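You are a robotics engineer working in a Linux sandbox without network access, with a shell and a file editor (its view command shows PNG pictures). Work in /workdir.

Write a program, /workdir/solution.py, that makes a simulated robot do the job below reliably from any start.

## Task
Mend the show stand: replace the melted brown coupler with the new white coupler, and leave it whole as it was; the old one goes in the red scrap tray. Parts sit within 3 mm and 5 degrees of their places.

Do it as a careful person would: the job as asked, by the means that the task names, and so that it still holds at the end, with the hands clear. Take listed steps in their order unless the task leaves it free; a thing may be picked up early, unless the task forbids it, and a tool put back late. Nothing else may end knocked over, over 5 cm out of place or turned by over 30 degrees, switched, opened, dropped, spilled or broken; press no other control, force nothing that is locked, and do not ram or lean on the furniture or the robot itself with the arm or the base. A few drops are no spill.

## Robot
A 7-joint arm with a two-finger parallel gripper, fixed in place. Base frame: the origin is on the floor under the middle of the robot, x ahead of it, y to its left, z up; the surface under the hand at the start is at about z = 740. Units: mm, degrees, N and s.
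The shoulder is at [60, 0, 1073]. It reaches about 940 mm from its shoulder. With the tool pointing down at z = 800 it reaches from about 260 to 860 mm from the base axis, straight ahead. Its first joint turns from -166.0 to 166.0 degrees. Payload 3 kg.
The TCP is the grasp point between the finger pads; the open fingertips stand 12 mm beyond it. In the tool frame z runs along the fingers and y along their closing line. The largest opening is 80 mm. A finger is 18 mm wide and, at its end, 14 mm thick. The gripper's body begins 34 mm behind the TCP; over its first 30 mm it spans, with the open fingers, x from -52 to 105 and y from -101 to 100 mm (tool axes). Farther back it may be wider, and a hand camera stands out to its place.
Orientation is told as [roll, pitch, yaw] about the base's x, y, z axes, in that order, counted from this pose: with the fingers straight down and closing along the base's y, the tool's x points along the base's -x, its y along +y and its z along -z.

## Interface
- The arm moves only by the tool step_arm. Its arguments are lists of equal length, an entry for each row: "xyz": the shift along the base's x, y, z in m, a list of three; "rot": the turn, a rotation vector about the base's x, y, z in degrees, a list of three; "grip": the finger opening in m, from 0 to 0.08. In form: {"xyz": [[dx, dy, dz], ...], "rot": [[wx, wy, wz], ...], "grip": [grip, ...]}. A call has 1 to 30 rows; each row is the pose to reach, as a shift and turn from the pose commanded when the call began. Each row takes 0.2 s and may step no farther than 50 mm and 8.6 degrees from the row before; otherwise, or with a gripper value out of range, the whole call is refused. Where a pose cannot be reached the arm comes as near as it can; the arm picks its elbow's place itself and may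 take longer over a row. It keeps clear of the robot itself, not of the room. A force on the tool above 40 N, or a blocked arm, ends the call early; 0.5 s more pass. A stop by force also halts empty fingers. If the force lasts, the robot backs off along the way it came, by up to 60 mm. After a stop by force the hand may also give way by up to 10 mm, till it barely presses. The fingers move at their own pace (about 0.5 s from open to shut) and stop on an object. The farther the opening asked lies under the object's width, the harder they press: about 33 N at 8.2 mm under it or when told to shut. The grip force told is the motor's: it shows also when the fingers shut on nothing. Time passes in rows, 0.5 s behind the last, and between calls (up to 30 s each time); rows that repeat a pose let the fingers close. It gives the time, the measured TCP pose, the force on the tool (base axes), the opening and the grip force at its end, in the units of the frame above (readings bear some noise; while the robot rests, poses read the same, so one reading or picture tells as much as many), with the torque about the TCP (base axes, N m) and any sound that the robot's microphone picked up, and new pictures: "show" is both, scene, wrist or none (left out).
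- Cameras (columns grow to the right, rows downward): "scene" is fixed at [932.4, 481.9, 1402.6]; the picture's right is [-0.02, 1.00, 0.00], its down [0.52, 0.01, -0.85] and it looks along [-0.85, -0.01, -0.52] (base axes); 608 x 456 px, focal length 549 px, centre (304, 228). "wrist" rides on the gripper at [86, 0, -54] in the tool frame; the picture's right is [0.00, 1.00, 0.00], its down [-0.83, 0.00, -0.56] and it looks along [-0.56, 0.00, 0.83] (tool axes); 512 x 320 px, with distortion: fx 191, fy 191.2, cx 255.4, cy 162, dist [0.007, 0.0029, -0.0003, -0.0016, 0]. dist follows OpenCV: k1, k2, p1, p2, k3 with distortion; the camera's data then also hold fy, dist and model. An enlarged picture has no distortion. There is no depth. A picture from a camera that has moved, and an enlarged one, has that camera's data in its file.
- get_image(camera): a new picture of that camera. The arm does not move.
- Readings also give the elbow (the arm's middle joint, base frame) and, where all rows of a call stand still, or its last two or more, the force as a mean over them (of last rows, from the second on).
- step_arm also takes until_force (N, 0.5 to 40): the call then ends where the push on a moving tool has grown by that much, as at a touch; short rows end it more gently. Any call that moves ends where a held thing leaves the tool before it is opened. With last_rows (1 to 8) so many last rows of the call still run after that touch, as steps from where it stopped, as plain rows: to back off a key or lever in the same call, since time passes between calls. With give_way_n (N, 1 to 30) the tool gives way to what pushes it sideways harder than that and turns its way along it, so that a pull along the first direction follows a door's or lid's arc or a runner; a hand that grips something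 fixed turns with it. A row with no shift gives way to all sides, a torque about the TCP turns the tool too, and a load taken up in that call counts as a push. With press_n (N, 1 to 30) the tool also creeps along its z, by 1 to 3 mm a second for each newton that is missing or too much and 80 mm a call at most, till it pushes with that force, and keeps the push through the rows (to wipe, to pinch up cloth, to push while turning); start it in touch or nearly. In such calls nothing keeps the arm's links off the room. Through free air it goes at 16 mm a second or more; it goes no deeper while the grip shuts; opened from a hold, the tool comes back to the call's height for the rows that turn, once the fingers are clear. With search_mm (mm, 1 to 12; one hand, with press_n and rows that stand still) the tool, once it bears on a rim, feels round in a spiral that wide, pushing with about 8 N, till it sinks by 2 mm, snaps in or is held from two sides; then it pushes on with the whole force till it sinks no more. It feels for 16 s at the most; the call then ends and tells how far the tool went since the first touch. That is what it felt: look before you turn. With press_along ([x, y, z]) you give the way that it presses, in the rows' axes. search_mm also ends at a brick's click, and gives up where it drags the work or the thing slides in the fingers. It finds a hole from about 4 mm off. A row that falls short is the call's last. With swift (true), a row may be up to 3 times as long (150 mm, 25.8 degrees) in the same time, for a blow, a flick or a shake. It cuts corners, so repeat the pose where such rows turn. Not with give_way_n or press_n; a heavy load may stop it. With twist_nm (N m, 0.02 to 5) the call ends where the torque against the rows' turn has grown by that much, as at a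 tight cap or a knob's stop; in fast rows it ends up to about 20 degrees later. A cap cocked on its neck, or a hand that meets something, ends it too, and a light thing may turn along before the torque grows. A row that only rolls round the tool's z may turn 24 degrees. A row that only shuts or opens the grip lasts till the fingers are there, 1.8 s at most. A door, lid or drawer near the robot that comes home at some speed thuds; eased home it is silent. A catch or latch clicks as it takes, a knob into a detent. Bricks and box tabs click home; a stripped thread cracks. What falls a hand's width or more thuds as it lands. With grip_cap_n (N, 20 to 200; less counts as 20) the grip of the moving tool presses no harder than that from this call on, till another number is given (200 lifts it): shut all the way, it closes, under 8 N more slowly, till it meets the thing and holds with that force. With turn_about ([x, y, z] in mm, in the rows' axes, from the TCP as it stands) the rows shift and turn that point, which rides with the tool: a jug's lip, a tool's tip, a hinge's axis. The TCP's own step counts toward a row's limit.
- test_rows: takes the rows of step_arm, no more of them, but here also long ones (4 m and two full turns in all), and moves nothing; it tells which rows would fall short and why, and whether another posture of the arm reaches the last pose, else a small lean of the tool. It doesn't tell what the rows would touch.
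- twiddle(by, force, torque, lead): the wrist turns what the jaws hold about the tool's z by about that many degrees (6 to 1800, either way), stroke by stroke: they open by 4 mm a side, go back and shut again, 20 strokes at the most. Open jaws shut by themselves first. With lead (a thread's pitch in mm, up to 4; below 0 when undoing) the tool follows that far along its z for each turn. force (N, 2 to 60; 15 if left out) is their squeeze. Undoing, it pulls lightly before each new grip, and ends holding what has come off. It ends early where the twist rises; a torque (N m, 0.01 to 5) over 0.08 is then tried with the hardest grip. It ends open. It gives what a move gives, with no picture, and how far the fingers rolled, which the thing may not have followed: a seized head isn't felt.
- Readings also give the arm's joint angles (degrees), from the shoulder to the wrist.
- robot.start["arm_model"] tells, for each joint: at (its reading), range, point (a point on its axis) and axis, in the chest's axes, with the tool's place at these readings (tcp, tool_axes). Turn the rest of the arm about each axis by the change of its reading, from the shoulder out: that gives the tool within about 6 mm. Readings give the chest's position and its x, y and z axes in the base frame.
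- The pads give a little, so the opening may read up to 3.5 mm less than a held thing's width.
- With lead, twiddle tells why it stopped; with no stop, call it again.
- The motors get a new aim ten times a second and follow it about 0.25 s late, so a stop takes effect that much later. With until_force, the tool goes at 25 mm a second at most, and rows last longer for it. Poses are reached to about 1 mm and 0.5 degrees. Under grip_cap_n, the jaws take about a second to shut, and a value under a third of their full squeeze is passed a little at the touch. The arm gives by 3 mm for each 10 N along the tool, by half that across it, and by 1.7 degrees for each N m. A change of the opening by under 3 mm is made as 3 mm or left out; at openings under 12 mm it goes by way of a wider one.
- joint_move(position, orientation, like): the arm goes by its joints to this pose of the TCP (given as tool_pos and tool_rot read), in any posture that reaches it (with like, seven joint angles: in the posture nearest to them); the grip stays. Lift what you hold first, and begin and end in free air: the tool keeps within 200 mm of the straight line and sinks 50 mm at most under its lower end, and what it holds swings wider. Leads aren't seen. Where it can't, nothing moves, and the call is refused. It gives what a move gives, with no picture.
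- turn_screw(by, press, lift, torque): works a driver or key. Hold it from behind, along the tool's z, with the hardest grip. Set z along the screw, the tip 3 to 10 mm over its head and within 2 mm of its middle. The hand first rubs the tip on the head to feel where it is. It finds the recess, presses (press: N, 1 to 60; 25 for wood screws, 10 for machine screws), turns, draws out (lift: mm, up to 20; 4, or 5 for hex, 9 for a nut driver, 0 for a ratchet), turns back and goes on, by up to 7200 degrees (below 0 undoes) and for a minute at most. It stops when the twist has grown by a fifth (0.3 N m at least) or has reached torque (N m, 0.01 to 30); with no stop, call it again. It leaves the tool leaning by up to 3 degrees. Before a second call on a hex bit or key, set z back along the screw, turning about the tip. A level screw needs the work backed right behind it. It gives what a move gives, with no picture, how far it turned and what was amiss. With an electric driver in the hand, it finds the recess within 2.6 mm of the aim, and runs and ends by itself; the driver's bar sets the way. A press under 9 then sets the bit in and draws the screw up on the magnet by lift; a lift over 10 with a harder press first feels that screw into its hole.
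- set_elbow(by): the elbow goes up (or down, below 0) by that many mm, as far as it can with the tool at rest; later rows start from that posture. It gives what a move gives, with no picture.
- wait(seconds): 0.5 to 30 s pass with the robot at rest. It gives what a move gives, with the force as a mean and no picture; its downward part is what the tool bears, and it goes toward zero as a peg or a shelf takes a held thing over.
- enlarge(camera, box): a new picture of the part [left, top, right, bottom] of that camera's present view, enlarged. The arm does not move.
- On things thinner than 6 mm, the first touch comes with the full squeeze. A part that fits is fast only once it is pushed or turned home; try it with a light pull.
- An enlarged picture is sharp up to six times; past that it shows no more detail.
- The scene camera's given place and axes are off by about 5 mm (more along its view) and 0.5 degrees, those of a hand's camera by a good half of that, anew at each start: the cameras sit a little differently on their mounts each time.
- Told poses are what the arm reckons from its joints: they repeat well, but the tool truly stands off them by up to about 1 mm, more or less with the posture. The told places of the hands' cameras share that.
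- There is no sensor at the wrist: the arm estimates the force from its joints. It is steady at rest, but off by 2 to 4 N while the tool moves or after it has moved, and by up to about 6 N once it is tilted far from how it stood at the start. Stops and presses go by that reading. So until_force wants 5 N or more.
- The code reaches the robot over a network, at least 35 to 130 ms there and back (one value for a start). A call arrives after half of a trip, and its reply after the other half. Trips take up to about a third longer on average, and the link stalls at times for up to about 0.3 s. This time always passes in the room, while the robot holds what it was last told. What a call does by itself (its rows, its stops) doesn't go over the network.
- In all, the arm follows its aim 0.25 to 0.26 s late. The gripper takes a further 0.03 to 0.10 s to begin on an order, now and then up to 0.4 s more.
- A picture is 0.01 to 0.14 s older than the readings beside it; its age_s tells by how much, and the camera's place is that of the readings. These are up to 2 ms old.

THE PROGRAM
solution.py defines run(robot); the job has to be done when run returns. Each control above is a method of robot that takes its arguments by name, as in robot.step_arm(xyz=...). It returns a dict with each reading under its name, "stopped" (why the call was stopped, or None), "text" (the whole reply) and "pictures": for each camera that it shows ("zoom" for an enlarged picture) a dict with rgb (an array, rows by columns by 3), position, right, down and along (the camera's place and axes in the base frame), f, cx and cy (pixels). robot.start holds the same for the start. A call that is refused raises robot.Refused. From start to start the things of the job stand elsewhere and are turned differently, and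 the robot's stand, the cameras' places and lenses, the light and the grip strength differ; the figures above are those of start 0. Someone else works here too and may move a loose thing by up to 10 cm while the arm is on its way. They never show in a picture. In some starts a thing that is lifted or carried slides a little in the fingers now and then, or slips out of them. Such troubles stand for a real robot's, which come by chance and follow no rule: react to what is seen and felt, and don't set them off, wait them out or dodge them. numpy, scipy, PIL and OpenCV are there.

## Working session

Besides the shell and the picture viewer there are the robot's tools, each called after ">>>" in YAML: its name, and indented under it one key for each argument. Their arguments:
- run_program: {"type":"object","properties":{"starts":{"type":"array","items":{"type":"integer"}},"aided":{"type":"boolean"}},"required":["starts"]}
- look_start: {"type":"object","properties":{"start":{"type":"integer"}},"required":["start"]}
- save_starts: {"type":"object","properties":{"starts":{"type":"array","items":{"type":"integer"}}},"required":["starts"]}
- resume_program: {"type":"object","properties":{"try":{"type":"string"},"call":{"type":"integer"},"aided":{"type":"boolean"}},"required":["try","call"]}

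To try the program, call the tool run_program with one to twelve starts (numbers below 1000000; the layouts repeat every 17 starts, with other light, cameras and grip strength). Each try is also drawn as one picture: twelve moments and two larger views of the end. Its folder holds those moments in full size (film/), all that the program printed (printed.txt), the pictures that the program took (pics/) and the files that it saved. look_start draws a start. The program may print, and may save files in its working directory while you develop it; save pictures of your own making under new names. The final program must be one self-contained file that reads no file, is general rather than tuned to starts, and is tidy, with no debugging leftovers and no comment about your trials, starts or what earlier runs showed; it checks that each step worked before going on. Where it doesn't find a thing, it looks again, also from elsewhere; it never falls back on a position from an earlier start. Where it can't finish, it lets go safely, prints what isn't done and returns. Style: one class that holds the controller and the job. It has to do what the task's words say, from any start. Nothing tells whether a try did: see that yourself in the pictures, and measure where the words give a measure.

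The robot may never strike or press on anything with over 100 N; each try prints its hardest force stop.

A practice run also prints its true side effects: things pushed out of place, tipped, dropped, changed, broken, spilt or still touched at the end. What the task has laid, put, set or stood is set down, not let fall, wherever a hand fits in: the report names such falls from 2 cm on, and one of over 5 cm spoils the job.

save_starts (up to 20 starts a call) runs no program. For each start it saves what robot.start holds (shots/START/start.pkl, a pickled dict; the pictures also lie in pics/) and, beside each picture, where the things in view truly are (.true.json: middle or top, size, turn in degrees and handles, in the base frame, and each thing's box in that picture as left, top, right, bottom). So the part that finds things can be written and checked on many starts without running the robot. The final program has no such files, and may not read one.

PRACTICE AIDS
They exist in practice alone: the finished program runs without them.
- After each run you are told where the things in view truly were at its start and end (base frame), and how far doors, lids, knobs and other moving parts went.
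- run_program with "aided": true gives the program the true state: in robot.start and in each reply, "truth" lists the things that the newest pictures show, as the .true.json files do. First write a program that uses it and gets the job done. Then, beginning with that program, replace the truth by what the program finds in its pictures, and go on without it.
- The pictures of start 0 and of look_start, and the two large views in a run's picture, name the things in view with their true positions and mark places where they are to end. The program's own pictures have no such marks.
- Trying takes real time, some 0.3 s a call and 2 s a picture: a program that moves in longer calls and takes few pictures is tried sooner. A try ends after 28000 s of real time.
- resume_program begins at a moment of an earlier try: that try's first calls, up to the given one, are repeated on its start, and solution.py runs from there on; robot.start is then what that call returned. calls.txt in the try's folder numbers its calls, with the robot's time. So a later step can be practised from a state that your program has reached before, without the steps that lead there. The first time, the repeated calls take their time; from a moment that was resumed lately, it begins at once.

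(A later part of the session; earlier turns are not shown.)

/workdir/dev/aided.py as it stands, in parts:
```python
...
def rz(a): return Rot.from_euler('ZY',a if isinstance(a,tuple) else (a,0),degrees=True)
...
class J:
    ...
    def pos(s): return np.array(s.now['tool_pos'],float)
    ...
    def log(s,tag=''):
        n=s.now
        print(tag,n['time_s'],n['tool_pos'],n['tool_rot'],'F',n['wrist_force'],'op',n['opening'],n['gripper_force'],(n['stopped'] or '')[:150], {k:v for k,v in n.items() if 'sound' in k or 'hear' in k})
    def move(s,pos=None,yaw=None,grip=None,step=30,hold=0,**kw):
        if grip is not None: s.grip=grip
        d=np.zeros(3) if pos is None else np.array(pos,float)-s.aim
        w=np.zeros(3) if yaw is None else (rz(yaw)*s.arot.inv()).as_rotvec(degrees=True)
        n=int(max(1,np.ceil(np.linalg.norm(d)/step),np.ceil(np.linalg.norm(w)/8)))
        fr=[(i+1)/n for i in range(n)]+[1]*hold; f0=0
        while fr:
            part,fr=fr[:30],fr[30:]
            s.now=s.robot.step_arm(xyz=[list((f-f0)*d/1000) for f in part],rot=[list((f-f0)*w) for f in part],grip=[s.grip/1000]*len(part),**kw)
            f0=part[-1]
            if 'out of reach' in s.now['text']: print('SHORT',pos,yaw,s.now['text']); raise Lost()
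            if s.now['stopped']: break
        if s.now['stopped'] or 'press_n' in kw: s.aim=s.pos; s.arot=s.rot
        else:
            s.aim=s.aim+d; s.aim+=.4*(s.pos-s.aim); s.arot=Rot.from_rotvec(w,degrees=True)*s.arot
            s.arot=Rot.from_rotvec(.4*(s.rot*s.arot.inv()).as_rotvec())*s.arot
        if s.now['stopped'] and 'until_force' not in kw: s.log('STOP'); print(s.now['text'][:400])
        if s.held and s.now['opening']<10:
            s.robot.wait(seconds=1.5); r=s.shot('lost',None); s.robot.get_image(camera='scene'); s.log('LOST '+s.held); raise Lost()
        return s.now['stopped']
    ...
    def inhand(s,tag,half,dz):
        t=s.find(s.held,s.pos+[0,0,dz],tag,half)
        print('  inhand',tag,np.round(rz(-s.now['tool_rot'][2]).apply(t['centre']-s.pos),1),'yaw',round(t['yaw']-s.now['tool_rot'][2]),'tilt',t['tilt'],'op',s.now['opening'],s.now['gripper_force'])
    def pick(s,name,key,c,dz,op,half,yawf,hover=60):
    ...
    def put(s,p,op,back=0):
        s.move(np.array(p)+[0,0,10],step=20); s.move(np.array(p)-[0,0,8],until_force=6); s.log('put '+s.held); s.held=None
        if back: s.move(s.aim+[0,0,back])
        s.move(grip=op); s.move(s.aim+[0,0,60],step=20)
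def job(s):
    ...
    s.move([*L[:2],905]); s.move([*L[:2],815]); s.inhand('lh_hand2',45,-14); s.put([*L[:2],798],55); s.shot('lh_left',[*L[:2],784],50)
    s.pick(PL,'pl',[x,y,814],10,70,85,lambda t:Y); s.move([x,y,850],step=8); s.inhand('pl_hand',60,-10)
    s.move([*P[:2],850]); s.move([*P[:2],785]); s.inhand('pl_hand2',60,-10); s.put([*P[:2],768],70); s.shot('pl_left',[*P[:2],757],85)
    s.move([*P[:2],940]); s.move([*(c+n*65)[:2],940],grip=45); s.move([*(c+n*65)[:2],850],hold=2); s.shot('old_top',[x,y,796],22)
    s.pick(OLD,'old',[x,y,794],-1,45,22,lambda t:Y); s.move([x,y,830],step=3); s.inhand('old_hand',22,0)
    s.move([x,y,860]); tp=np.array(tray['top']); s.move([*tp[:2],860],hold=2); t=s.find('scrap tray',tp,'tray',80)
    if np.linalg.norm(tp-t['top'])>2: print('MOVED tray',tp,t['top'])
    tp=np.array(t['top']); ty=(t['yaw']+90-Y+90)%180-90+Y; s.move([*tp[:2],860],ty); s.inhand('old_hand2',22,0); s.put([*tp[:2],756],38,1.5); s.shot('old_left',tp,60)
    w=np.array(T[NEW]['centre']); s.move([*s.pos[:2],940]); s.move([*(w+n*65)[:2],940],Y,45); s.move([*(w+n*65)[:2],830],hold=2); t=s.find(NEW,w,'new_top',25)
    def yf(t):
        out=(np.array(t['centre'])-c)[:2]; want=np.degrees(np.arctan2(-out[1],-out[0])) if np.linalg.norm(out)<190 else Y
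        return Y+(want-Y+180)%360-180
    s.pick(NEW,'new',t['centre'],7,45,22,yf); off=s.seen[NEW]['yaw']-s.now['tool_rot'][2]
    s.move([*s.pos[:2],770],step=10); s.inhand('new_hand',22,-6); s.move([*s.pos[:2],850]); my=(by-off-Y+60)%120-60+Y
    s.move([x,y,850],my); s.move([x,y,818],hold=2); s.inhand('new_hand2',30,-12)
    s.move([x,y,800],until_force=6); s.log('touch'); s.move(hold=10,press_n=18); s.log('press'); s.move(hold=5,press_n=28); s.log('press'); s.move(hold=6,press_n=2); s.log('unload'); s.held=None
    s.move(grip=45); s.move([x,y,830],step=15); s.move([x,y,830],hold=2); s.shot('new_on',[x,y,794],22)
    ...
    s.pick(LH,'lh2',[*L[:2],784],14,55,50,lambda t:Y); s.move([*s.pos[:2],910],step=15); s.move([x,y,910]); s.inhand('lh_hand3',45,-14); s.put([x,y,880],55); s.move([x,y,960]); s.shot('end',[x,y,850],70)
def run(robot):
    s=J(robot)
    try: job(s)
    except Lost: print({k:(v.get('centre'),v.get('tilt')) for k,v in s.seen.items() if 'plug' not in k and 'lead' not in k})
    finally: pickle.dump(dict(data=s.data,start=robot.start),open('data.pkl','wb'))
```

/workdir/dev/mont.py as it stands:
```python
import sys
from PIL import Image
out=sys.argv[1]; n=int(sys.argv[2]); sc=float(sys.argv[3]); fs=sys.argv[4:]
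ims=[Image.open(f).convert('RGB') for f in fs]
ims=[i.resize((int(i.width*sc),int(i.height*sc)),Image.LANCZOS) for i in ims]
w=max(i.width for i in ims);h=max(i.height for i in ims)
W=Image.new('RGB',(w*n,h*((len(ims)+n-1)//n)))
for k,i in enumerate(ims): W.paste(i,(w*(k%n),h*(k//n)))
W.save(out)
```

>>> run_program:
  starts: [4]
  aided: true

```text
start 4: the program ran to its end; ended at 68 s after 54 calls; force stops 0; side effects: none; picture: runs/020_start4/film.png
truly, at the start (base frame, mm): new white coupler middle [137.0, 487.0, 747.0], turned -90.0 degrees; teal platter middle [160.0, 590.0, 814.0], turned 0.0 degrees; model lighthouse middle [160.0, 590.0, 866.0], turned 0.0 degrees; scrap tray top [410.0, 547.0, 744.0], turned 70.0 degrees
truly, at the end (base frame, mm): teal platter middle [122.0, 473.0, 776.0], turned -2.0 degrees; model lighthouse middle [220.0, 320.0, 784.0], turned 0.0 degrees; melted brown coupler middle [160.0, 590.0, 794.0], turned 0.0 degrees; scrap tray top [410.0, 547.0, 744.0], turned 70.0 degrees; red scrap tray middle [410.0, 547.0, 755.0], turned 70.0 degrees; show stand leaflet middle [264.0, 840.0, 873.0], turned 9.0 degrees; black plug middle [514.0, 533.0, 746.0], turned 0.0 degrees
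detour
[122.1, -21.7, -43.8, 115.2, -15.2, 81.1, 12.8]
[77.9, 21.0, 2.9, 86.5, -0.5, 106.6, 0.4]
  inhand lh_hand [ -0.9  -0.1 -14.3] yaw -80 tilt 1 op 20.6 34.3
  inhand lh_hand2 [  0.3   0.2 -14.6] yaw -80 tilt 1 op 20.6 34.3
put model lighthouse 51.7 [220.1, 320.3, 798.2] [0.0, 0.0, 80.4] F [1.3, 0.0, 0.0] op 20.6 34.0 stopped in row 1: the force on the tool changed by as much as was asked; the commanded pose now lies on the row's line, as far along as the tool got {}
  inhand pl_hand [ 0.2  1.  -9.9] yaw -80 tilt 0 op 39.5 34.8
STOP 65.8 [93.2, 487.7, 849.8] [0.1, -0.1, 80.2] F [2.2, 0.9, -1.3] op 0.0 24.1 stopped in row 5: the held thing left the tool; the commanded pose is now the measured one {}
time_s: 65.8
tool_pos: [93.2, 487.7, 849.8]
tool_rot: [0.1, -0.1, 80.2]
wrist_force: [2.2, 0.9, -1.3]
wrist_torque: [-0.1, 0.3, 0.33]
opening: 0.0
gripper_force: 24.1
joint angles: [75.8, 13.5, 9.7, 139.7, -4.7, 26.9, 9.3]
elbow: [84.1, 152.0, 1361.0]
joints allow a turn about the tool's z of: [120.0, -260.0]
chest position: [0.2, 0.1, 1073.1]
chest axes: [[1.0, 0.0, 0.0], [0.0, 1.0, 0.0], [0.0, 0
LOST teal platter 65.8 [93.2, 487.7, 849.8] [0.1, -0.1, 80.2] F [2.2, 0.9, -1.3] op 0.0 24.1 stopped in row 5: the held thing left the tool; the commanded pose is now the measured one {}
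{'new white coupler': ([137.0, 487.0, 747.0], 0), 'teal platter': ([122.0, 473.0, 776.0], 19), 'model lighthouse': ([220.0, 320.0, 784.0], 0), 'melted brown coupler': ([160.0, 590.0, 794.0], 0), 'scrap tray': (None, None), 'red scrap tray': ([410.0, 547.0, 755.0], 0), 'show stand leaflet': ([264.0, 840.0, 873.0], 0)}
```

```bash
cd /workdir; cut -c1-130 runs/020_start4/printed.txt | head -14
```

```text
detour
[122.1, -21.7, -43.8, 115.2, -15.2, 81.1, 12.8]
[77.9, 21.0, 2.9, 86.5, -0.5, 106.6, 0.4]
  inhand lh_hand [ -0.9  -0.1 -14.3] yaw -80 tilt 1 op 20.6 34.3
  inhand lh_hand2 [  0.3   0.2 -14.6] yaw -80 tilt 1 op 20.6 34.3
put model lighthouse 51.7 [220.1, 320.3, 798.2] [0.0, 0.0, 80.4] F [1.3, 0.0, 0.0] op 20.6 34.0 stopped in row 1: the force on the
  inhand pl_hand [ 0.2  1.  -9.9] yaw -80 tilt 0 op 39.5 34.8
STOP 65.8 [93.2, 487.7, 849.8] [0.1, -0.1, 80.2] F [2.2, 0.9, -1.3] op 0.0 24.1 stopped in row 5: the held thing left the tool; th
time_s: 65.8
tool_pos: [93.2, 487.7, 849.8]
tool_rot: [0.1, -0.1, 80.2]
wrist_force: [2.2, 0.9, -1.3]
wrist_torque: [-0.1, 0.3, 0.33]
opening: 0.0
```

```bash
cd /workdir; python3 dev/mont.py dev/m.png 2 0.9 $(ls runs/020_start4/pics/*wrist.png | tail -1) $(ls runs/020_start4/pics/*scene.png | tail -1); tail -12 runs/020_start4/calls.txt | tr '\n' ';'
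```

```text
42 57.8 s step_arm;43 59.4 s step_arm;44 59.5 s enlarge;45 61.4 s step_arm;46 61.5 s enlarge;47 63.0 s step_arm;48 64.3 s step_arm;49 64.4 s enlarge;50 65.8 s step_arm;51 67.9 s wait;52 67.9 s get_image;53 68.0 s get_image;
```

View /workdir/dev/m.png

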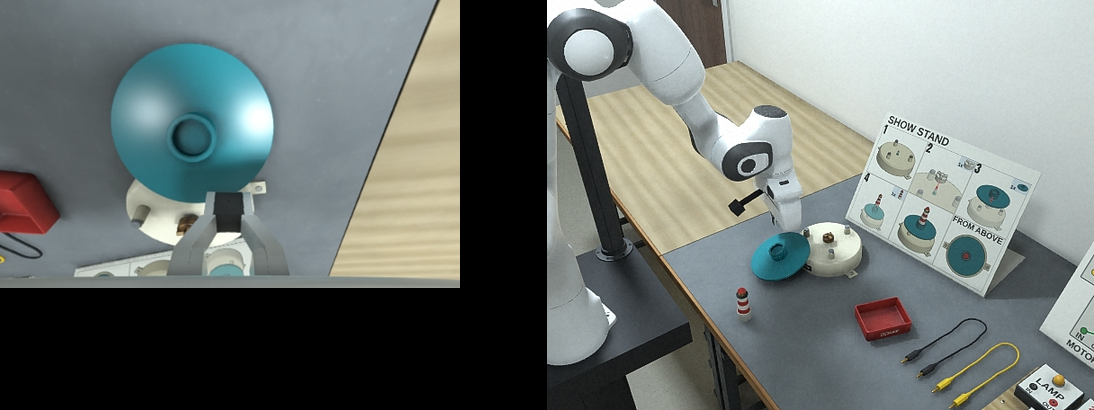

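```bash
cd /workdir; python3 - <<'E'
s=open('/workdir/dev/aided.py').read()
s=s.replace("def run(robot):\n    s=J(robot)","def run(robot):\n    import sys; sys.stdout=open('log.txt','w',buffering=1)\n    s=J(robot)")
s=s.replace("s.log('STOP'); print(s.now['text'][:400])","s.log('STOP')")
s=s.replace("(n['stopped'] or '')[:150]","(n['stopped'] or '')[:50]")
open('/workdir/dev/aided.py','w').write(s)
E
cp dev/aided.py solution.py
```

```text
(no output)
```

>>> run_program:
  starts: [0,1,2,3,5,6]
  aided: true

```text
start 0: the program ran to its end; ended at 148 s after 114 calls; force stops 0; side effects: none; picture: runs/021_start0/film.png
truly, at the start (base frame, mm): new white coupler middle [242.0, 380.0, 747.0], turned 79.0 degrees; teal platter middle [110.0, 590.0, 814.0], turned 0.0 degrees; model lighthouse middle [110.0, 590.0, 866.0], turned 0.0 degrees; scrap tray top [328.0, 573.0, 744.0], turned -99.0 degrees; red scrap tray middle [328.0, 573.0, 755.0], turned -99.0 degrees; black plug middle [464.0, 533.0, 746.0], turned 0.0 degrees
truly, at the end (base frame, mm): new white coupler middle [110.0, 590.0, 794.0], turned 118.0 degrees; teal platter middle [-29.0, 420.0, 757.0], turned 2.0 degrees; model lighthouse middle [-60.0, 590.0, 784.0], turned 0.0 degrees; melted brown coupler middle [326.0, 569.0, 751.0], turned 87.0 degrees; scrap tray top [328.0, 574.0, 744.0], turned -99.0 degrees; red scrap tray middle [328.0, 574.0, 755.0], turned -99.0 degrees

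start 1: the program ran to its end; ended at 167 s after 136 calls; force stops 0; side effects: none; picture: runs/021_start1/film.png
truly, at the start (base frame, mm): new white coupler middle [307.0, 577.0, 747.0], turned 119.0 degrees; teal platter middle [160.0, 640.0, 814.0], turned 0.0 degrees; model lighthouse middle [160.0, 640.0, 866.0], turned 0.0 degrees; scrap tray top [306.0, 676.0, 744.0], turned -88.0 degrees
truly, at the end (base frame, mm): teal platter middle [160.0, 641.0, 814.0], turned 0.0 degrees; model lighthouse middle [160.0, 640.0, 866.0], turned 0.0 degrees; melted brown coupler middle [302.0, 678.0, 751.0], turned -79.0 degrees; scrap tray top [306.0, 677.0, 744.0], turned -88.0 degrees; red scrap tray middle [306.0, 677.0, 755.0], turned -88.0 degrees; show stand leaflet middle [183.0, 884.0, 873.0], turned 10.0 degrees; black plug middle [514.0, 583.0, 746.0], turned 0.0 degrees; black lead middle [535.0, 695.0, 743.0]

start 2: the program ran to its end; ended at 162 s after 136 calls; force stops 0; side effects: none; picture: runs/021_start2/film.png
truly, at the start (base frame, mm): new white coupler middle [269.0, 576.0, 747.0], turned -133.0 degrees; teal platter middle [160.0, 690.0, 814.0], turned 0.0 degrees; model lighthouse middle [160.0, 690.0, 866.0], turned 0.0 degrees; scrap tray top [345.0, 712.0, 744.0], turned 0.0 degrees
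truly, at the end (base frame, mm): teal platter middle [161.0, 691.0, 814.0], turned 0.0 degrees; model lighthouse middle [160.0, 691.0, 866.0], turned 1.0 degrees; melted brown coupler middle [343.0, 711.0, 751.0], turned 8.0 degrees; scrap tray top [345.0, 713.0, 744.0], turned 0.0 degrees; red scrap tray middle [345.0, 713.0, 755.0], turned 0.0 degrees; show stand leaflet middle [215.0, 971.0, 873.0], turned -13.0 degrees; black plug middle [514.0, 633.0, 746.0], turned 0.0 degrees; black lead middle [535.0, 745.0, 743.0]

start 3: the program ran to its end; ended at 158 s after 134 calls; force stops 0; side effects: none; picture: runs/021_start3/film.png
truly, at the start (base frame, mm): new white coupler middle [303.0, 678.0, 747.0], turned -82.0 degrees; teal platter middle [110.0, 640.0, 814.0], turned 0.0 degrees; model lighthouse middle [110.0, 640.0, 866.0], turned 0.0 degrees; scrap tray top [272.0, 477.0, 744.0], turned 157.0 degrees
truly, at the end (base frame, mm): teal platter middle [110.0, 640.0, 814.0], turned 0.0 degrees; model lighthouse middle [110.0, 640.0, 866.0], turned 1.0 degrees; melted brown coupler middle [272.0, 477.0, 751.0], turned -19.0 degrees; scrap tray top [272.0, 477.0, 744.0], turned 157.0 degrees; show stand leaflet middle [162.0, 895.0, 873.0], turned 16.0 degrees; red scrap tray middle [272.0, 477.0, 755.0], turned 157.0 degrees; black lead middle [485.0, 695.0, 743.0]

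start 5: the program ran to its end; ended at 165 s after 134 calls; force stops 0; side effects: none; picture: runs/021_start5/film.png
truly, at the start (base frame, mm): new white coupler middle [155.0, 561.0, 747.0], turned -128.0 degrees; teal platter middle [10.0, 690.0, 814.0], turned 0.0 degrees; model lighthouse middle [10.0, 690.0, 866.0], turned 0.0 degrees; scrap tray top [230.0, 667.0, 744.0], turned 151.0 degrees
truly, at the end (base frame, mm): teal platter middle [10.0, 691.0, 814.0], turned -1.0 degrees; model lighthouse middle [10.0, 691.0, 866.0], turned -1.0 degrees; melted brown coupler middle [227.0, 667.0, 751.0], turned -34.0 degrees; scrap tray top [230.0, 668.0, 744.0], turned 151.0 degrees; show stand leaflet middle [97.0, 948.0, 873.0], turned 2.0 degrees; red scrap tray middle [230.0, 668.0, 755.0], turned 151.0 degrees; black plug middle [364.0, 633.0, 746.0], turned 0.0 degrees; black lead middle [385.0, 745.0, 743.0]

start 6: the program ran to its end; ended at 91 s after 75 calls; force stops 0; side effects: none; picture: runs/021_start6/film.png
truly, at the start (base frame, mm): new white coupler middle [731.0, 358.0, 747.0], turned 142.0 degrees; teal platter middle [601.0, 445.0, 814.0], turned -45.0 degrees; model lighthouse middle [601.0, 445.0, 866.0], turned -45.0 degrees; scrap tray top [709.0, 197.0, 744.0], turned 72.0 degrees
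truly, at the end (base frame, mm): new white coupler middle [731.0, 358.0, 747.0], turned 142.0 degrees; teal platter middle [369.0, 396.0, 757.0], turned -44.0 degrees; model lighthouse middle [452.0, 212.0, 784.0], turned -45.0 degrees; melted brown coupler middle [710.0, 198.0, 751.0], turned -99.0 degrees; scrap tray top [710.0, 198.0, 744.0], turned 72.0 degrees; red scrap tray middle [710.0, 198.0, 755.0], turned 72.0 degrees; black lead middle [905.0, 220.0, 743.0]; black plug middle [811.0, 155.0, 746.0], turned -45.0 degrees; show stand leaflet middle [818.0, 645.0, 873.0], turned -44.0 degrees; black plug middle [841.0, 125.0, 746.0], turned -45.0 degrees; yellow lead middle [965.0, 159.0, 743.0]; yellow plug middle [871.0, 95.0, 746.0], turned -45.0 degrees
```

```bash
cd /workdir; for d in runs/021_*; do echo $d; grep -E "MOVED|LOST|SHORT|STOP|^\{" $d/log.txt | cut -c1-220; grep inhand $d/log.txt | awk '{printf "%s ", $0}' | sed 's/inhand//g; s/  */ /g; s/_hand//g; s/yaw [-0-9]*//g; s/op [0-9.]* [0-9.]*//g'; echo; done; grep -vE "inhand" runs/021_start0/log.txt | cut -c1-120
```

```text
runs/021_start0
STOP 145.2 [-19.6, 389.9, 850.7] [0.1, -0.3, 85.3] F [-2.3, 1.0, -2.1] op 0.0 25.8 stopped in row 6: the held thing left the tool; th {}
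LOST teal platter 145.2 [-19.6, 389.9, 850.7] [0.1, -0.3, 85.3] F [-2.3, 1.0, -2.1] op 0.0 25.8 stopped in row 6: the held thing left the tool; th {}
{'new white coupler': ([110.0, 590.0, 794.0], 0), 'teal platter': ([-29.0, 420.0, 757.0], 0), 'model lighthouse': ([-60.0, 590.0, 784.0], 0), 'melted brown coupler': ([326.0, 569.0, 751.0], 0), 'scrap tray': (None, None)
 lh [ -0.3 -0.4 -14.8]  tilt 0  lh2 [ -0.3 0.2 -14.9]  tilt 0  pl [ -0.5 -0.3 -10.9]  tilt 0  pl2 [ 0.5 0. -11.1]  tilt 0  old [-0.2 0.7 0.7]  tilt 1  old2 [-0.1 -0.1 -0.3]  tilt 0  new [ 0.1 0.1 -6.4]  tilt 0  new2 [ 0. -0.6 -6.6]  tilt 0  
runs/021_start1
 lh [ 0.1 0. -14.1]  tilt 0  lh2 [ -0.8 0.3 -14.8]  tilt 0  pl [ 0.1 0.1 -10.8]  tilt 0  pl2 [ 0.1 0.6 -11.4]  tilt 0  old [-0.1 0.2 0.4]  tilt 0  old2 [-0.8 1. 0.2]  tilt 0  new [-0.1 -0.7 -6.8]  tilt 0  new2 [ 0.8 0. -6.9]  tilt 0  pl3 [ 0.4 0.7 -10.4]  tilt 0  lh3 [ -0.4 -0.1 -14.3]  tilt 0  
runs/021_start2
 lh [ -0.3 -0.5 -14.6]  tilt 0  lh2 [ 0.1 -0.3 -14.2]  tilt 0  pl [ 0.4 -0. -10.7]  tilt 0  pl2 [ -0.3 -0. -11.2]  tilt 0  old [0.1 0. 0. ]  tilt 1  old2 [ 0. -0.4 0.3]  tilt 1  new [-0.5 -0.4 -6.2]  tilt 0  new2 [ 0.2 -0. -6.3]  tilt 0  pl3 [ -0.2 -0.7 -10.5]  tilt 0  lh3 [ 0.1 -0.8 -14.2]  tilt 0  
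runs/021_start3
 lh [ 0.1 -0.4 -14.8]  tilt 0  lh2 [ 0.1 -0.5 -15.4]  tilt 0  pl [ -0. 0.3 -10.1]  tilt 0  pl2 [ 0.2 -0.7 -9.7]  tilt 0  old [-0.1 0.2 0.3]  tilt 0  old2 [-0.1 -0.5 0.1]  tilt 0  new [-0.3 0.2 -5.9]  tilt 0  new2 [ 0.3 0.3 -6.2]  tilt 0  pl3 [ -0.3 -0.5 -10.1]  tilt 0  lh3 [ 0.1 -0.2 -15. ]  tilt 1  
runs/021_start5
 lh [ -0.3 -0.3 -14.9]  tilt 0  lh2 [ -0.2 -0.7 -15.9]  tilt 0  pl [ 0.3 -0.9 -9.8]  tilt 0  pl2 [ -0.2 0.1 -10.6]  tilt 0  old [-1.5 -0.2 0.5]  tilt 0  old2 [-0.7 -0.4 0.1]  tilt 1  new [ 0.2 -0.8 -6.9]  tilt 0  new2 [ 0.1 -0.2 -6.4]  tilt 0  pl3 [ -0.2 -0.4 -10.5]  tilt 0  lh3 [ -0.6 -1.1 -14.3]  tilt 1  
runs/021_start6
SHORT [np.float64(781.1995631277522), np.float64(399.29169240637657), 940] 39.439033909592524 time_s: 90.5
{'new white coupler': ([731.0, 358.0, 747.0], 0), 'teal platter': ([369.0, 396.0, 757.0], 0), 'model lighthouse': ([452.0, 212.0, 784.0], 0), 'melted brown coupler': ([710.0, 198.0, 751.0], 0), 'scrap tray': (None, None)
 lh [ 0.1 -0.3 -15. ]  tilt 1  lh2 [ 0.5 0.2 -15. ]  tilt 1  pl [ 1.3 -0.3 -9.7]  tilt 0  pl2 [ 0.6 -0.1 -9.8]  tilt 0  old [ 0.6 -0.4 0.2]  tilt 0  old2 [-0.1 0.4 0.2]  tilt 1  
[83.7, 19.6, 1.6, 88.7, -0.2, 105.6, 0.3]
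put model lighthouse 38.5 [-60.0, 590.2, 798.2] [-0.2, 0.2, 84.9] F [-2.6, -0.8, 1.3] op 20.8 33.0 stopped in row 1: the
put teal platter 57.1 [-19.5, 390.9, 768.6] [0.0, -0.2, 85.1] F [-0.4, 0.8, 0.9] op 39.9 32.8 stopped in row 1: the forc
put melted brown coupler 87.4 [328.7, 573.2, 756.2] [0.0, 0.0, 171.0] F [-1.3, -0.4, 0.9] op 27.3 32.5 stopped in row 1:
touch 113.8 [110.1, 590.4, 808.4] [-0.1, -0.1, 125.9] F [-1.9, -0.5, 1.6] op 26.9 33.0 stopped in row 1: the force on th
press 116.6 [110.0, 590.4, 800.1] [-0.1, -0.3, 126.0] F [-2.5, -7.6, 18.8] op 26.9 33.0  {'heard': 'snap'}
press 118.5 [109.3, 590.8, 796.8] [-0.3, -0.3, 126.3] F [-4.2, -6.7, 26.0] op 26.9 33.0  {}
unload 120.7 [109.3, 590.8, 796.8] [-0.3, -0.3, 126.2] F [-3.5, 3.2, 2.7] op 26.9 33.4  {}
tip 127.3 [109.9, 590.1, 813.4] [0.0, 0.2, 126.2] F [-2.0, -0.9, 1.4] op 0.0 24.5 stopped in row 1: the force on the too
tip press 130.1 [110.1, 590.3, 813.4] [-0.2, 0.0, 126.3] F [-2.6, -9.5, 29.6] op 0.0 24.0  {}
unload 132.2 [110.2, 589.7, 813.4] [0.0, 0.1, 126.2] F [-2.0, 0.1, 2.9] op 0.0 24.1  {}
STOP 145.2 [-19.6, 389.9, 850.7] [0.1, -0.3, 85.3] F [-2.3, 1.0, -2.1] op 0.0 25.8 stopped in row 6: the held thing left
LOST teal platter 145.2 [-19.6, 389.9, 850.7] [0.1, -0.3, 85.3] F [-2.3, 1.0, -2.1] op 0.0 25.8 stopped in row 6: the he
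{'new white coupler': ([110.0, 590.0, 794.0], 0), 'teal platter': ([-29.0, 420.0, 757.0], 0), 'model lighthouse': ([-60.
```

```bash
cd /workdir
python3 - <<'E'
s=open('/workdir/dev/aided.py').read()
s=s.replace("s.move([*(w+n*65)[:2],940],Y,45); s.move([*(w+n*65)[:2],830],hold=2)","o=min(65,785-np.hypot(w[0]-60,w[1])); s.move([*(w+n*o)[:2],940],Y,45); s.move([*(w+n*o)[:2],830],hold=2)")
open('/workdir/dev/aided.py','w').write(s)
E
cp dev/aided.py solution.py
cat > dev/sum.sh <<'E'
for d in runs/$1_*; do echo -n "$d: "; grep -E "MOVED|LOST|SHORT|detour|^\{" $d/log.txt | cut -c1-200; grep inhand $d/log.txt | python3 -c "
import sys,re
ref={'lh':-14.6,'pl':-10.4,'ol':.3,'ne':-6.5}
for l in sys.stdin:
    m=re.search(r'inhand (\S+) \[(.*)\].*tilt (\S+) op (\S+) (\S+)',l); v=[float(x) for x in m[2].split()]
    if abs(v[0])>1.6 or abs(v[1])>1.6 or abs(v[2]-ref[m[1][:2]])>1.4 or float(m[3])>1: print(l.strip())
print('grip',m[5])
"; done
E
```

```text
(no output)
```

>>> run_program:
  starts: [7,8,9,10,11,12,13,14,15,16,23,100]
  aided: true

```text
start 7: the program ran to its end; ended at 158 s after 136 calls; force stops 0; side effects: none; picture: runs/022_start7/film.png
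truly, at the start (base frame, mm): new white coupler middle [320.0, 605.0, 747.0], turned 180.0 degrees; teal platter middle [60.0, 690.0, 814.0], turned 0.0 degrees; model lighthouse middle [60.0, 690.0, 866.0], turned 0.0 degrees; scrap tray top [245.0, 712.0, 744.0], turned 0.0 degrees
truly, at the end (base frame, mm): teal platter middle [61.0, 691.0, 814.0], turned -1.0 degrees; model lighthouse middle [60.0, 691.0, 866.0], turned 0.0 degrees; melted brown coupler middle [246.0, 716.0, 751.0], turned 0.0 degrees; scrap tray top [245.0, 712.0, 744.0], turned 0.0 degrees; red scrap tray middle [245.0, 712.0, 755.0], turned 0.0 degrees; show stand leaflet middle [147.0, 928.0, 873.0], turned -14.0 degrees; black plug middle [414.0, 633.0, 746.0], turned 0.0 degrees; black lead middle [435.0, 745.0, 743.0]

start 8: the program ran to its end; ended at 165 s after 136 calls; force stops 0; side effects: none; picture: runs/022_start8/film.png
truly, at the start (base frame, mm): new white coupler middle [329.0, 507.0, 747.0], turned 124.0 degrees; teal platter middle [210.0, 590.0, 814.0], turned 0.0 degrees; model lighthouse middle [210.0, 590.0, 866.0], turned 0.0 degrees; scrap tray top [451.0, 507.0, 744.0], turned -94.0 degrees
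truly, at the end (base frame, mm): teal platter middle [211.0, 590.0, 814.0], turned 0.0 degrees; model lighthouse middle [211.0, 590.0, 866.0], turned 0.0 degrees; melted brown coupler middle [451.0, 508.0, 751.0], turned -79.0 degrees; scrap tray top [452.0, 507.0, 744.0], turned -94.0 degrees; show stand leaflet middle [273.0, 863.0, 873.0], turned 6.0 degrees; red scrap tray middle [452.0, 507.0, 755.0], turned -94.0 degrees; black plug middle [564.0, 533.0, 746.0], turned 0.0 degrees; black lead middle [585.0, 645.0, 743.0]

start 9: the program ran to its end; ended at 163 s after 136 calls; force stops 0; side effects: none; picture: runs/022_start9/film.png
truly, at the start (base frame, mm): new white coupler middle [351.0, 667.0, 747.0], turned -123.0 degrees; teal platter middle [210.0, 590.0, 814.0], turned 0.0 degrees; model lighthouse middle [210.0, 590.0, 866.0], turned 0.0 degrees; scrap tray top [462.0, 496.0, 744.0], turned -46.0 degrees
truly, at the end (base frame, mm): teal platter middle [210.0, 591.0, 814.0], turned 0.0 degrees; model lighthouse middle [210.0, 591.0, 866.0], turned 0.0 degrees; melted brown coupler middle [466.0, 492.0, 751.0], turned -31.0 degrees; scrap tray top [462.0, 496.0, 744.0], turned -47.0 degrees; show stand leaflet middle [297.0, 829.0, 873.0], turned 2.0 degrees; red scrap tray middle [462.0, 496.0, 755.0], turned -47.0 degrees; black plug middle [564.0, 533.0, 746.0], turned 0.0 degrees; black lead middle [585.0, 645.0, 743.0]

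start 10: the program ran to its end; ended at 168 s after 136 calls; force stops 0; side effects: none; picture: runs/022_start10/film.png
truly, at the start (base frame, mm): new white coupler middle [325.0, 595.0, 747.0], turned -147.0 degrees; teal platter middle [160.0, 590.0, 814.0], turned 0.0 degrees; model lighthouse middle [160.0, 590.0, 866.0], turned 0.0 degrees; scrap tray top [311.0, 446.0, 744.0], turned -91.0 degrees; red scrap tray middle [311.0, 446.0, 755.0], turned -91.0 degrees
truly, at the end (base frame, mm): teal platter middle [160.0, 590.0, 814.0], turned 1.0 degrees; model lighthouse middle [160.0, 590.0, 866.0], turned 0.0 degrees; melted brown coupler middle [313.0, 445.0, 751.0], turned -80.0 degrees; scrap tray top [311.0, 447.0, 744.0], turned -91.0 degrees; show stand leaflet middle [163.0, 846.0, 873.0], turned 0.0 degrees; red scrap tray middle [311.0, 447.0, 755.0], turned -91.0 degrees; black plug middle [514.0, 533.0, 746.0], turned 0.0 degrees; black lead middle [535.0, 645.0, 743.0]

start 11: the program ran to its end; ended at 161 s after 134 calls; force stops 0; side effects: none; picture: runs/022_start11/film.png
truly, at the start (base frame, mm): new white coupler middle [311.0, 438.0, 747.0], turned -75.0 degrees; teal platter middle [160.0, 640.0, 814.0], turned 0.0 degrees; model lighthouse middle [160.0, 640.0, 866.0], turned 0.0 degrees; scrap tray top [372.0, 648.0, 744.0], turned -82.0 degrees
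truly, at the end (base frame, mm): teal platter middle [160.0, 640.0, 814.0], turned 0.0 degrees; model lighthouse middle [160.0, 640.0, 866.0], turned 0.0 degrees; melted brown coupler middle [372.0, 653.0, 751.0], turned -73.0 degrees; scrap tray top [372.0, 648.0, 744.0], turned -82.0 degrees; red scrap tray middle [372.0, 648.0, 755.0], turned -82.0 degrees; show stand leaflet middle [194.0, 919.0, 873.0], turned -11.0 degrees; black plug middle [514.0, 583.0, 746.0], turned 0.0 degrees; black lead middle [535.0, 695.0, 743.0]

start 12: the program ran to its end; ended at 157 s after 136 calls; force stops 0; side effects: none; picture: runs/022_start12/film.png
truly, at the start (base frame, mm): new white coupler middle [185.0, 479.0, 747.0], turned 40.0 degrees; teal platter middle [110.0, 640.0, 814.0], turned 0.0 degrees; model lighthouse middle [110.0, 640.0, 866.0], turned 0.0 degrees; scrap tray top [339.0, 617.0, 744.0], turned -59.0 degrees
truly, at the end (base frame, mm): teal platter middle [110.0, 640.0, 814.0], turned 0.0 degrees; model lighthouse middle [111.0, 640.0, 866.0], turned 0.0 degrees; melted brown coupler middle [340.0, 612.0, 751.0], turned -54.0 degrees; scrap tray top [340.0, 618.0, 744.0], turned -59.0 degrees; show stand leaflet middle [190.0, 900.0, 873.0], turned -9.0 degrees; red scrap tray middle [340.0, 618.0, 755.0], turned -59.0 degrees; black plug middle [464.0, 583.0, 746.0], turned 0.0 degrees; black lead middle [485.0, 695.0, 743.0]

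start 13: the program ran to its end; ended at 164 s after 136 calls; force stops 0; side effects: none; picture: runs/022_start13/film.png
truly, at the start (base frame, mm): new white coupler middle [289.0, 728.0, 747.0], turned -15.0 degrees; teal platter middle [160.0, 690.0, 814.0], turned 0.0 degrees; model lighthouse middle [160.0, 690.0, 866.0], turned 0.0 degrees; scrap tray top [411.0, 631.0, 744.0], turned 132.0 degrees
truly, at the end (base frame, mm): teal platter middle [159.0, 690.0, 814.0], turned 0.0 degrees; model lighthouse middle [159.0, 690.0, 866.0], turned 0.0 degrees; melted brown coupler middle [405.0, 631.0, 751.0], turned -40.0 degrees; scrap tray top [412.0, 632.0, 744.0], turned 132.0 degrees; show stand leaflet middle [177.0, 922.0, 873.0], turned 1.0 degrees; red scrap tray middle [412.0, 632.0, 755.0], turned 132.0 degrees; black plug middle [514.0, 633.0, 746.0], turned 0.0 degrees; black lead middle [535.0, 745.0, 743.0]

start 14: the program ran to its end; ended at 167 s after 134 calls; force stops 0; side effects: none; picture: runs/022_start14/film.png
truly, at the start (base frame, mm): new white coupler middle [148.0, 521.0, 747.0], turned -10.0 degrees; teal platter middle [60.0, 690.0, 814.0], turned 0.0 degrees; model lighthouse middle [60.0, 690.0, 866.0], turned 0.0 degrees; scrap tray top [312.0, 587.0, 744.0], turned -104.0 degrees
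truly, at the end (base frame, mm): teal platter middle [60.0, 691.0, 814.0], turned 0.0 degrees; model lighthouse middle [60.0, 691.0, 866.0], turned 3.0 degrees; melted brown coupler middle [308.0, 584.0, 751.0], turned 75.0 degrees; scrap tray top [313.0, 588.0, 744.0], turned -104.0 degrees; show stand leaflet middle [90.0, 953.0, 873.0], turned -1.0 degrees; red scrap tray middle [313.0, 588.0, 755.0], turned -104.0 degrees; black plug middle [414.0, 633.0, 746.0], turned 0.0 degrees; black lead middle [435.0, 745.0, 743.0]

start 15: the program ran to its end; ended at 151 s after 134 calls; force stops 0; side effects: none; picture: runs/022_start15/film.png
truly, at the start (base frame, mm): new white coupler middle [183.0, 419.0, 747.0], turned -50.0 degrees; teal platter middle [10.0, 590.0, 814.0], turned 0.0 degrees; model lighthouse middle [10.0, 590.0, 866.0], turned 0.0 degrees; scrap tray top [195.0, 612.0, 744.0], turned 0.0 degrees; black plug middle [364.0, 533.0, 746.0], turned 0.0 degrees; black plug middle [406.0, 533.0, 746.0], turned 0.0 degrees; yellow plug middle [449.0, 533.0, 746.0], turned 0.0 degrees
truly, at the end (base frame, mm): teal platter middle [10.0, 591.0, 814.0], turned -1.0 degrees; model lighthouse middle [11.0, 591.0, 866.0], turned -1.0 degrees; melted brown coupler middle [194.0, 611.0, 751.0], turned -5.0 degrees; scrap tray top [195.0, 613.0, 744.0], turned 0.0 degrees; show stand leaflet middle [107.0, 815.0, 873.0], turned 10.0 degrees; red scrap tray middle [195.0, 613.0, 755.0], turned 0.0 degrees; black plug middle [364.0, 533.0, 746.0], turned 0.0 degrees; black lead middle [385.0, 645.0, 743.0]

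start 16: the program ran to its end; ended at 162 s after 136 calls; force stops 0; side effects: none; picture: runs/022_start16/film.png
truly, at the start (base frame, mm): new white coupler middle [228.0, 526.0, 747.0], turned -94.0 degrees; teal platter middle [110.0, 590.0, 814.0], turned 0.0 degrees; model lighthouse middle [110.0, 590.0, 866.0], turned 0.0 degrees; scrap tray top [295.0, 612.0, 744.0], turned 0.0 degrees
truly, at the end (base frame, mm): teal platter middle [110.0, 590.0, 814.0], turned 1.0 degrees; model lighthouse middle [110.0, 590.0, 866.0], turned 6.0 degrees; melted brown coupler middle [293.0, 610.0, 751.0], turned 1.0 degrees; scrap tray top [295.0, 612.0, 744.0], turned 0.0 degrees; red scrap tray middle [295.0, 612.0, 755.0], turned 0.0 degrees; show stand leaflet middle [153.0, 861.0, 873.0], turned -15.0 degrees; black plug middle [464.0, 533.0, 746.0], turned 0.0 degrees; black lead middle [485.0, 645.0, 743.0]

start 23: the program ran to its end; ended at 164 s after 136 calls; force stops 0; side effects: none; picture: runs/022_start23/film.png
truly, at the start (base frame, mm): new white coupler middle [731.0, 358.0, 747.0], turned 142.0 degrees; teal platter middle [601.0, 445.0, 814.0], turned -45.0 degrees; model lighthouse middle [601.0, 445.0, 866.0], turned -45.0 degrees; scrap tray top [709.0, 197.0, 744.0], turned 72.0 degrees
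truly, at the end (base frame, mm): teal platter middle [601.0, 445.0, 814.0], turned -45.0 degrees; model lighthouse middle [601.0, 445.0, 866.0], turned -41.0 degrees; melted brown coupler middle [710.0, 199.0, 751.0], turned -102.0 degrees; scrap tray top [710.0, 197.0, 744.0], turned 72.0 degrees; show stand leaflet middle [818.0, 645.0, 873.0], turned -44.0 degrees; red scrap tray middle [710.0, 197.0, 755.0], turned 72.0 degrees; black plug middle [811.0, 155.0, 746.0], turned -45.0 degrees; black lead middle [905.0, 220.0, 743.0]

start 100: the program ran to its end; ended at 172 s after 143 calls; force stops 0; side effects: none; picture: runs/022_start100/film.png
truly, at the start (base frame, mm): new white coupler middle [183.0, 419.0, 747.0], turned -50.0 degrees; teal platter middle [10.0, 590.0, 814.0], turned 0.0 degrees; model lighthouse middle [10.0, 590.0, 866.0], turned 0.0 degrees; scrap tray top [195.0, 612.0, 744.0], turned 0.0 degrees
truly, at the end (base frame, mm): teal platter middle [10.0, 591.0, 814.0], turned 0.0 degrees; model lighthouse middle [10.0, 591.0, 866.0], turned -1.0 degrees; melted brown coupler middle [200.0, 613.0, 751.0], turned -4.0 degrees; scrap tray top [196.0, 613.0, 744.0], turned 0.0 degrees; show stand leaflet middle [107.0, 815.0, 873.0], turned 10.0 degrees; red scrap tray middle [196.0, 613.0, 755.0], turned 0.0 degrees; black plug middle [364.0, 533.0, 746.0], turned 0.0 degrees; black lead middle [385.0, 645.0, 743.0]
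```

```bash
cd /workdir; bash dev/sum.sh 022
```

```text
runs/022_start10: grip 36.7
runs/022_start100: detour
grip 35.6
runs/022_start11: inhand pl_hand3 [ -1.9   0.2 -10.4] yaw -81 tilt 0 op 39.5 34.9
grip 35.1
runs/022_start12: inhand pl_hand [ -0.4  -0.4 -25. ] yaw -85 tilt 0 op 39.3 28.0
inhand pl_hand2 [ -0.2  -0.  -25.1] yaw -86 tilt 0 op 39.3 28.1
inhand new_hand [ 0.2 -0.1 -8. ] yaw -75 tilt 1 op 26.5 29.1
inhand new_hand2 [ 2.6 -0.5 -9.7] yaw -75 tilt 1 op 26.4 28.9
grip 28.7
runs/022_start13: grip 44.1
runs/022_start14: inhand lh_hand3 [  0.3  -0.3 -16.6] yaw -87 tilt 0 op 20.5 37.0
grip 37.0
runs/022_start15: grip 29.7
runs/022_start16: MOVED new white coupler [228. 526. 747.] [180. 489. 747.] -94.0 hover
inhand pl_hand [  0.    0.  -24.7] yaw -85 tilt 0 op 39.4 38.9
inhand pl_hand2 [ -0.6  -0.3 -24.7] yaw -85 tilt 0 op 39.4 38.8
inhand lh_hand3 [ -0.4  -0.6 -17. ] yaw -79 tilt 0 op 20.3 40.8
grip 40.8
runs/022_start23: inhand lh_hand3 [ -0.6   0.5 -16.5] yaw -81 tilt 0 op 20.5 30.4
grip 30.4
runs/022_start7: MOVED teal platter [-70. 490. 757.] [-15. 463. 757.] -1.0 hover
grip 32.2
runs/022_start8: grip 44.4
runs/022_start9: grip 30.4
```

```bash
cd /workdir
cat dev/aided.py > solution.py; cat >> solution.py <<'E'
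def job(s):
    T={t['name']:t for t in s.robot.start['truth']}
    c=np.array(T['teal platter']['centre']); x,y=c[:2]; B=rz(T['teal platter']['yaw'])
    s.Y=Y=np.degrees(np.arctan2(y,x-60)); n=rz(Y).apply([1,0,0])
    LH='model lighthouse'
    def jm():
        s.now=s.robot.joint_move(position=list((c-n*60)[:2])+[1080],orientation=[0,0,Y],like=[Y,10,0,100,0,70,0]); s.aim=s.pos; s.arot=s.rot
    try: jm()
    except s.robot.Refused:
        z0=s.pos[2]
        for a,r,z,w in [(140,470,z0,60),(155,450,z0,100),(180,420,z0,130),(180,120,1350,130),(140,120,1350,100),(110,120,1350,90),(80,120,1350,80),(70,480,1200,70)]:
            s.move([60+r*np.cos(np.radians(a)),r*np.sin(np.radians(a)),z],w)
        jm()
    L=c+B.apply([-130,-200,0]); at=np.array([x,y,866.])
    for k in range(7):
        to=np.array([*L[:2],784.]) if k%2==0 else np.array([x,y,866.])
        s.pick(LH,'lh',at,14,55,50,lambda t:Y); s.move([*s.pos[:2],905],step=15); s.move([*to[:2],905]); s.inhand('lh_hand',45,-14); s.put(to+[0,0,16],55); at=to
E
```

```text
(no output)
```

>>> run_program:
  starts: [4,0,12]
  aided: true

```text
start 4: the program ran to its end; ended at 125 s after 108 calls; force stops 0; side effects: none; picture: runs/023_start4/film.png
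truly, at the start (base frame, mm): new white coupler middle [137.0, 487.0, 747.0], turned -90.0 degrees; teal platter middle [160.0, 590.0, 814.0], turned 0.0 degrees; model lighthouse middle [160.0, 590.0, 866.0], turned 0.0 degrees; scrap tray top [410.0, 547.0, 744.0], turned 70.0 degrees
truly, at the end (base frame, mm): new white coupler middle [137.0, 487.0, 747.0], turned -90.0 degrees; teal platter middle [160.0, 590.0, 814.0], turned 0.0 degrees; model lighthouse middle [29.0, 390.0, 784.0], turned 1.0 degrees; scrap tray top [410.0, 547.0, 744.0], turned 70.0 degrees; red scrap tray middle [410.0, 547.0, 755.0], turned 70.0 degrees

start 0: the program ran to its end; ended at 118 s after 99 calls; force stops 0; side effects: none; picture: runs/023_start0/film.png
truly, at the start (base frame, mm): new white coupler middle [242.0, 380.0, 747.0], turned 79.0 degrees; teal platter middle [110.0, 590.0, 814.0], turned 0.0 degrees; model lighthouse middle [110.0, 590.0, 866.0], turned 0.0 degrees; scrap tray top [328.0, 573.0, 744.0], turned -99.0 degrees; red scrap tray middle [328.0, 573.0, 755.0], turned -99.0 degrees; black plug middle [464.0, 533.0, 746.0], turned 0.0 degrees
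truly, at the end (base frame, mm): new white coupler middle [242.0, 380.0, 747.0], turned 79.0 degrees; teal platter middle [110.0, 590.0, 814.0], turned 0.0 degrees; model lighthouse middle [-20.0, 391.0, 784.0], turned 7.0 degrees; scrap tray top [328.0, 573.0, 744.0], turned -99.0 degrees; red scrap tray middle [328.0, 573.0, 755.0], turned -99.0 degrees

start 12: the program ran to its end; ended at 111 s after 101 calls; force stops 0; side effects: none; picture: runs/023_start12/film.png
truly, at the start (base frame, mm): new white coupler middle [185.0, 479.0, 747.0], turned 40.0 degrees; teal platter middle [110.0, 640.0, 814.0], turned 0.0 degrees; model lighthouse middle [110.0, 640.0, 866.0], turned 0.0 degrees; scrap tray top [339.0, 617.0, 744.0], turned -59.0 degrees
truly, at the end (base frame, mm): new white coupler middle [185.0, 479.0, 747.0], turned 40.0 degrees; teal platter middle [110.0, 640.0, 814.0], turned 0.0 degrees; model lighthouse middle [-20.0, 440.0, 784.0], turned 6.0 degrees; scrap tray top [339.0, 617.0, 744.0], turned -59.0 degrees; red scrap tray middle [339.0, 617.0, 755.0], turned -59.0 degrees
```

```bash
cd /workdir; bash dev/sum.sh 023
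```

```text
runs/023_start0: inhand lh_hand [ -0.3   0.5 -17.2] yaw -79 tilt 0 op 20.4 32.8
grip 32.9
runs/023_start12: MOVED model lighthouse [-20. 440. 784.] [-56. 443. 784.] 5.0 hover
inhand lh_hand [ -0.1  -0.7 -16.6] yaw -84 tilt 0 op 20.6 29.1
inhand lh_hand [ -0.4  -0.5 -16.7] yaw -78 tilt 0 op 20.6 28.6
inhand lh_hand [ -0.3  -0.  -17.2] yaw -80 tilt 0 op 20.6 28.7
grip 28.8
runs/023_start4: grip 34.2
```

```bash
cd /workdir
cat > dev/data.py <<'E'
import pickle,glob,numpy as np,cv2
RUNS=sorted(glob.glob('/workdir/runs/02[12]_start*')+['/workdir/runs/020_start4'],key=lambda f:int(f.split('start')[1]))
def load(f): return pickle.load(open(f+'/data.pkl','rb'))
def sheet(ims,n,sc,out='/workdir/dev/m.png'):
    ims=[cv2.resize(i,None,fx=sc,fy=sc,interpolation=cv2.INTER_AREA) for i in ims]
    h=max(i.shape[0] for i in ims); w=max(i.shape[1] for i in ims)
    W=np.zeros((h*((len(ims)+n-1)//n),w*n,3),np.uint8)
    for k,i in enumerate(ims): W[h*(k//n):h*(k//n)+i.shape[0],w*(k%n):w*(k%n)+i.shape[1]]=i
    cv2.imwrite(out,W[...,::-1])
E
cd dev; python3 -c "
from data import *
D=load('/workdir/runs/022_start12')['data']; ims=[]; seen=set()
for e in D:
    if e['tag'] in seen and e['tag']!='cal' or e['tag'] in ('lh_hand2','pl_hand2','old_hand2','lh_left','pl_left','pl2_at','lh2_at','lh_hand3'): continue
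    seen.add(e['tag']); im=e['pic']['rgb'].copy(); cv2.putText(im,e['tag'],(5,25),0,1,(255,255,0),2); ims.append(im)
sheet(ims,6,.5)"
```

```text
(no output)
```

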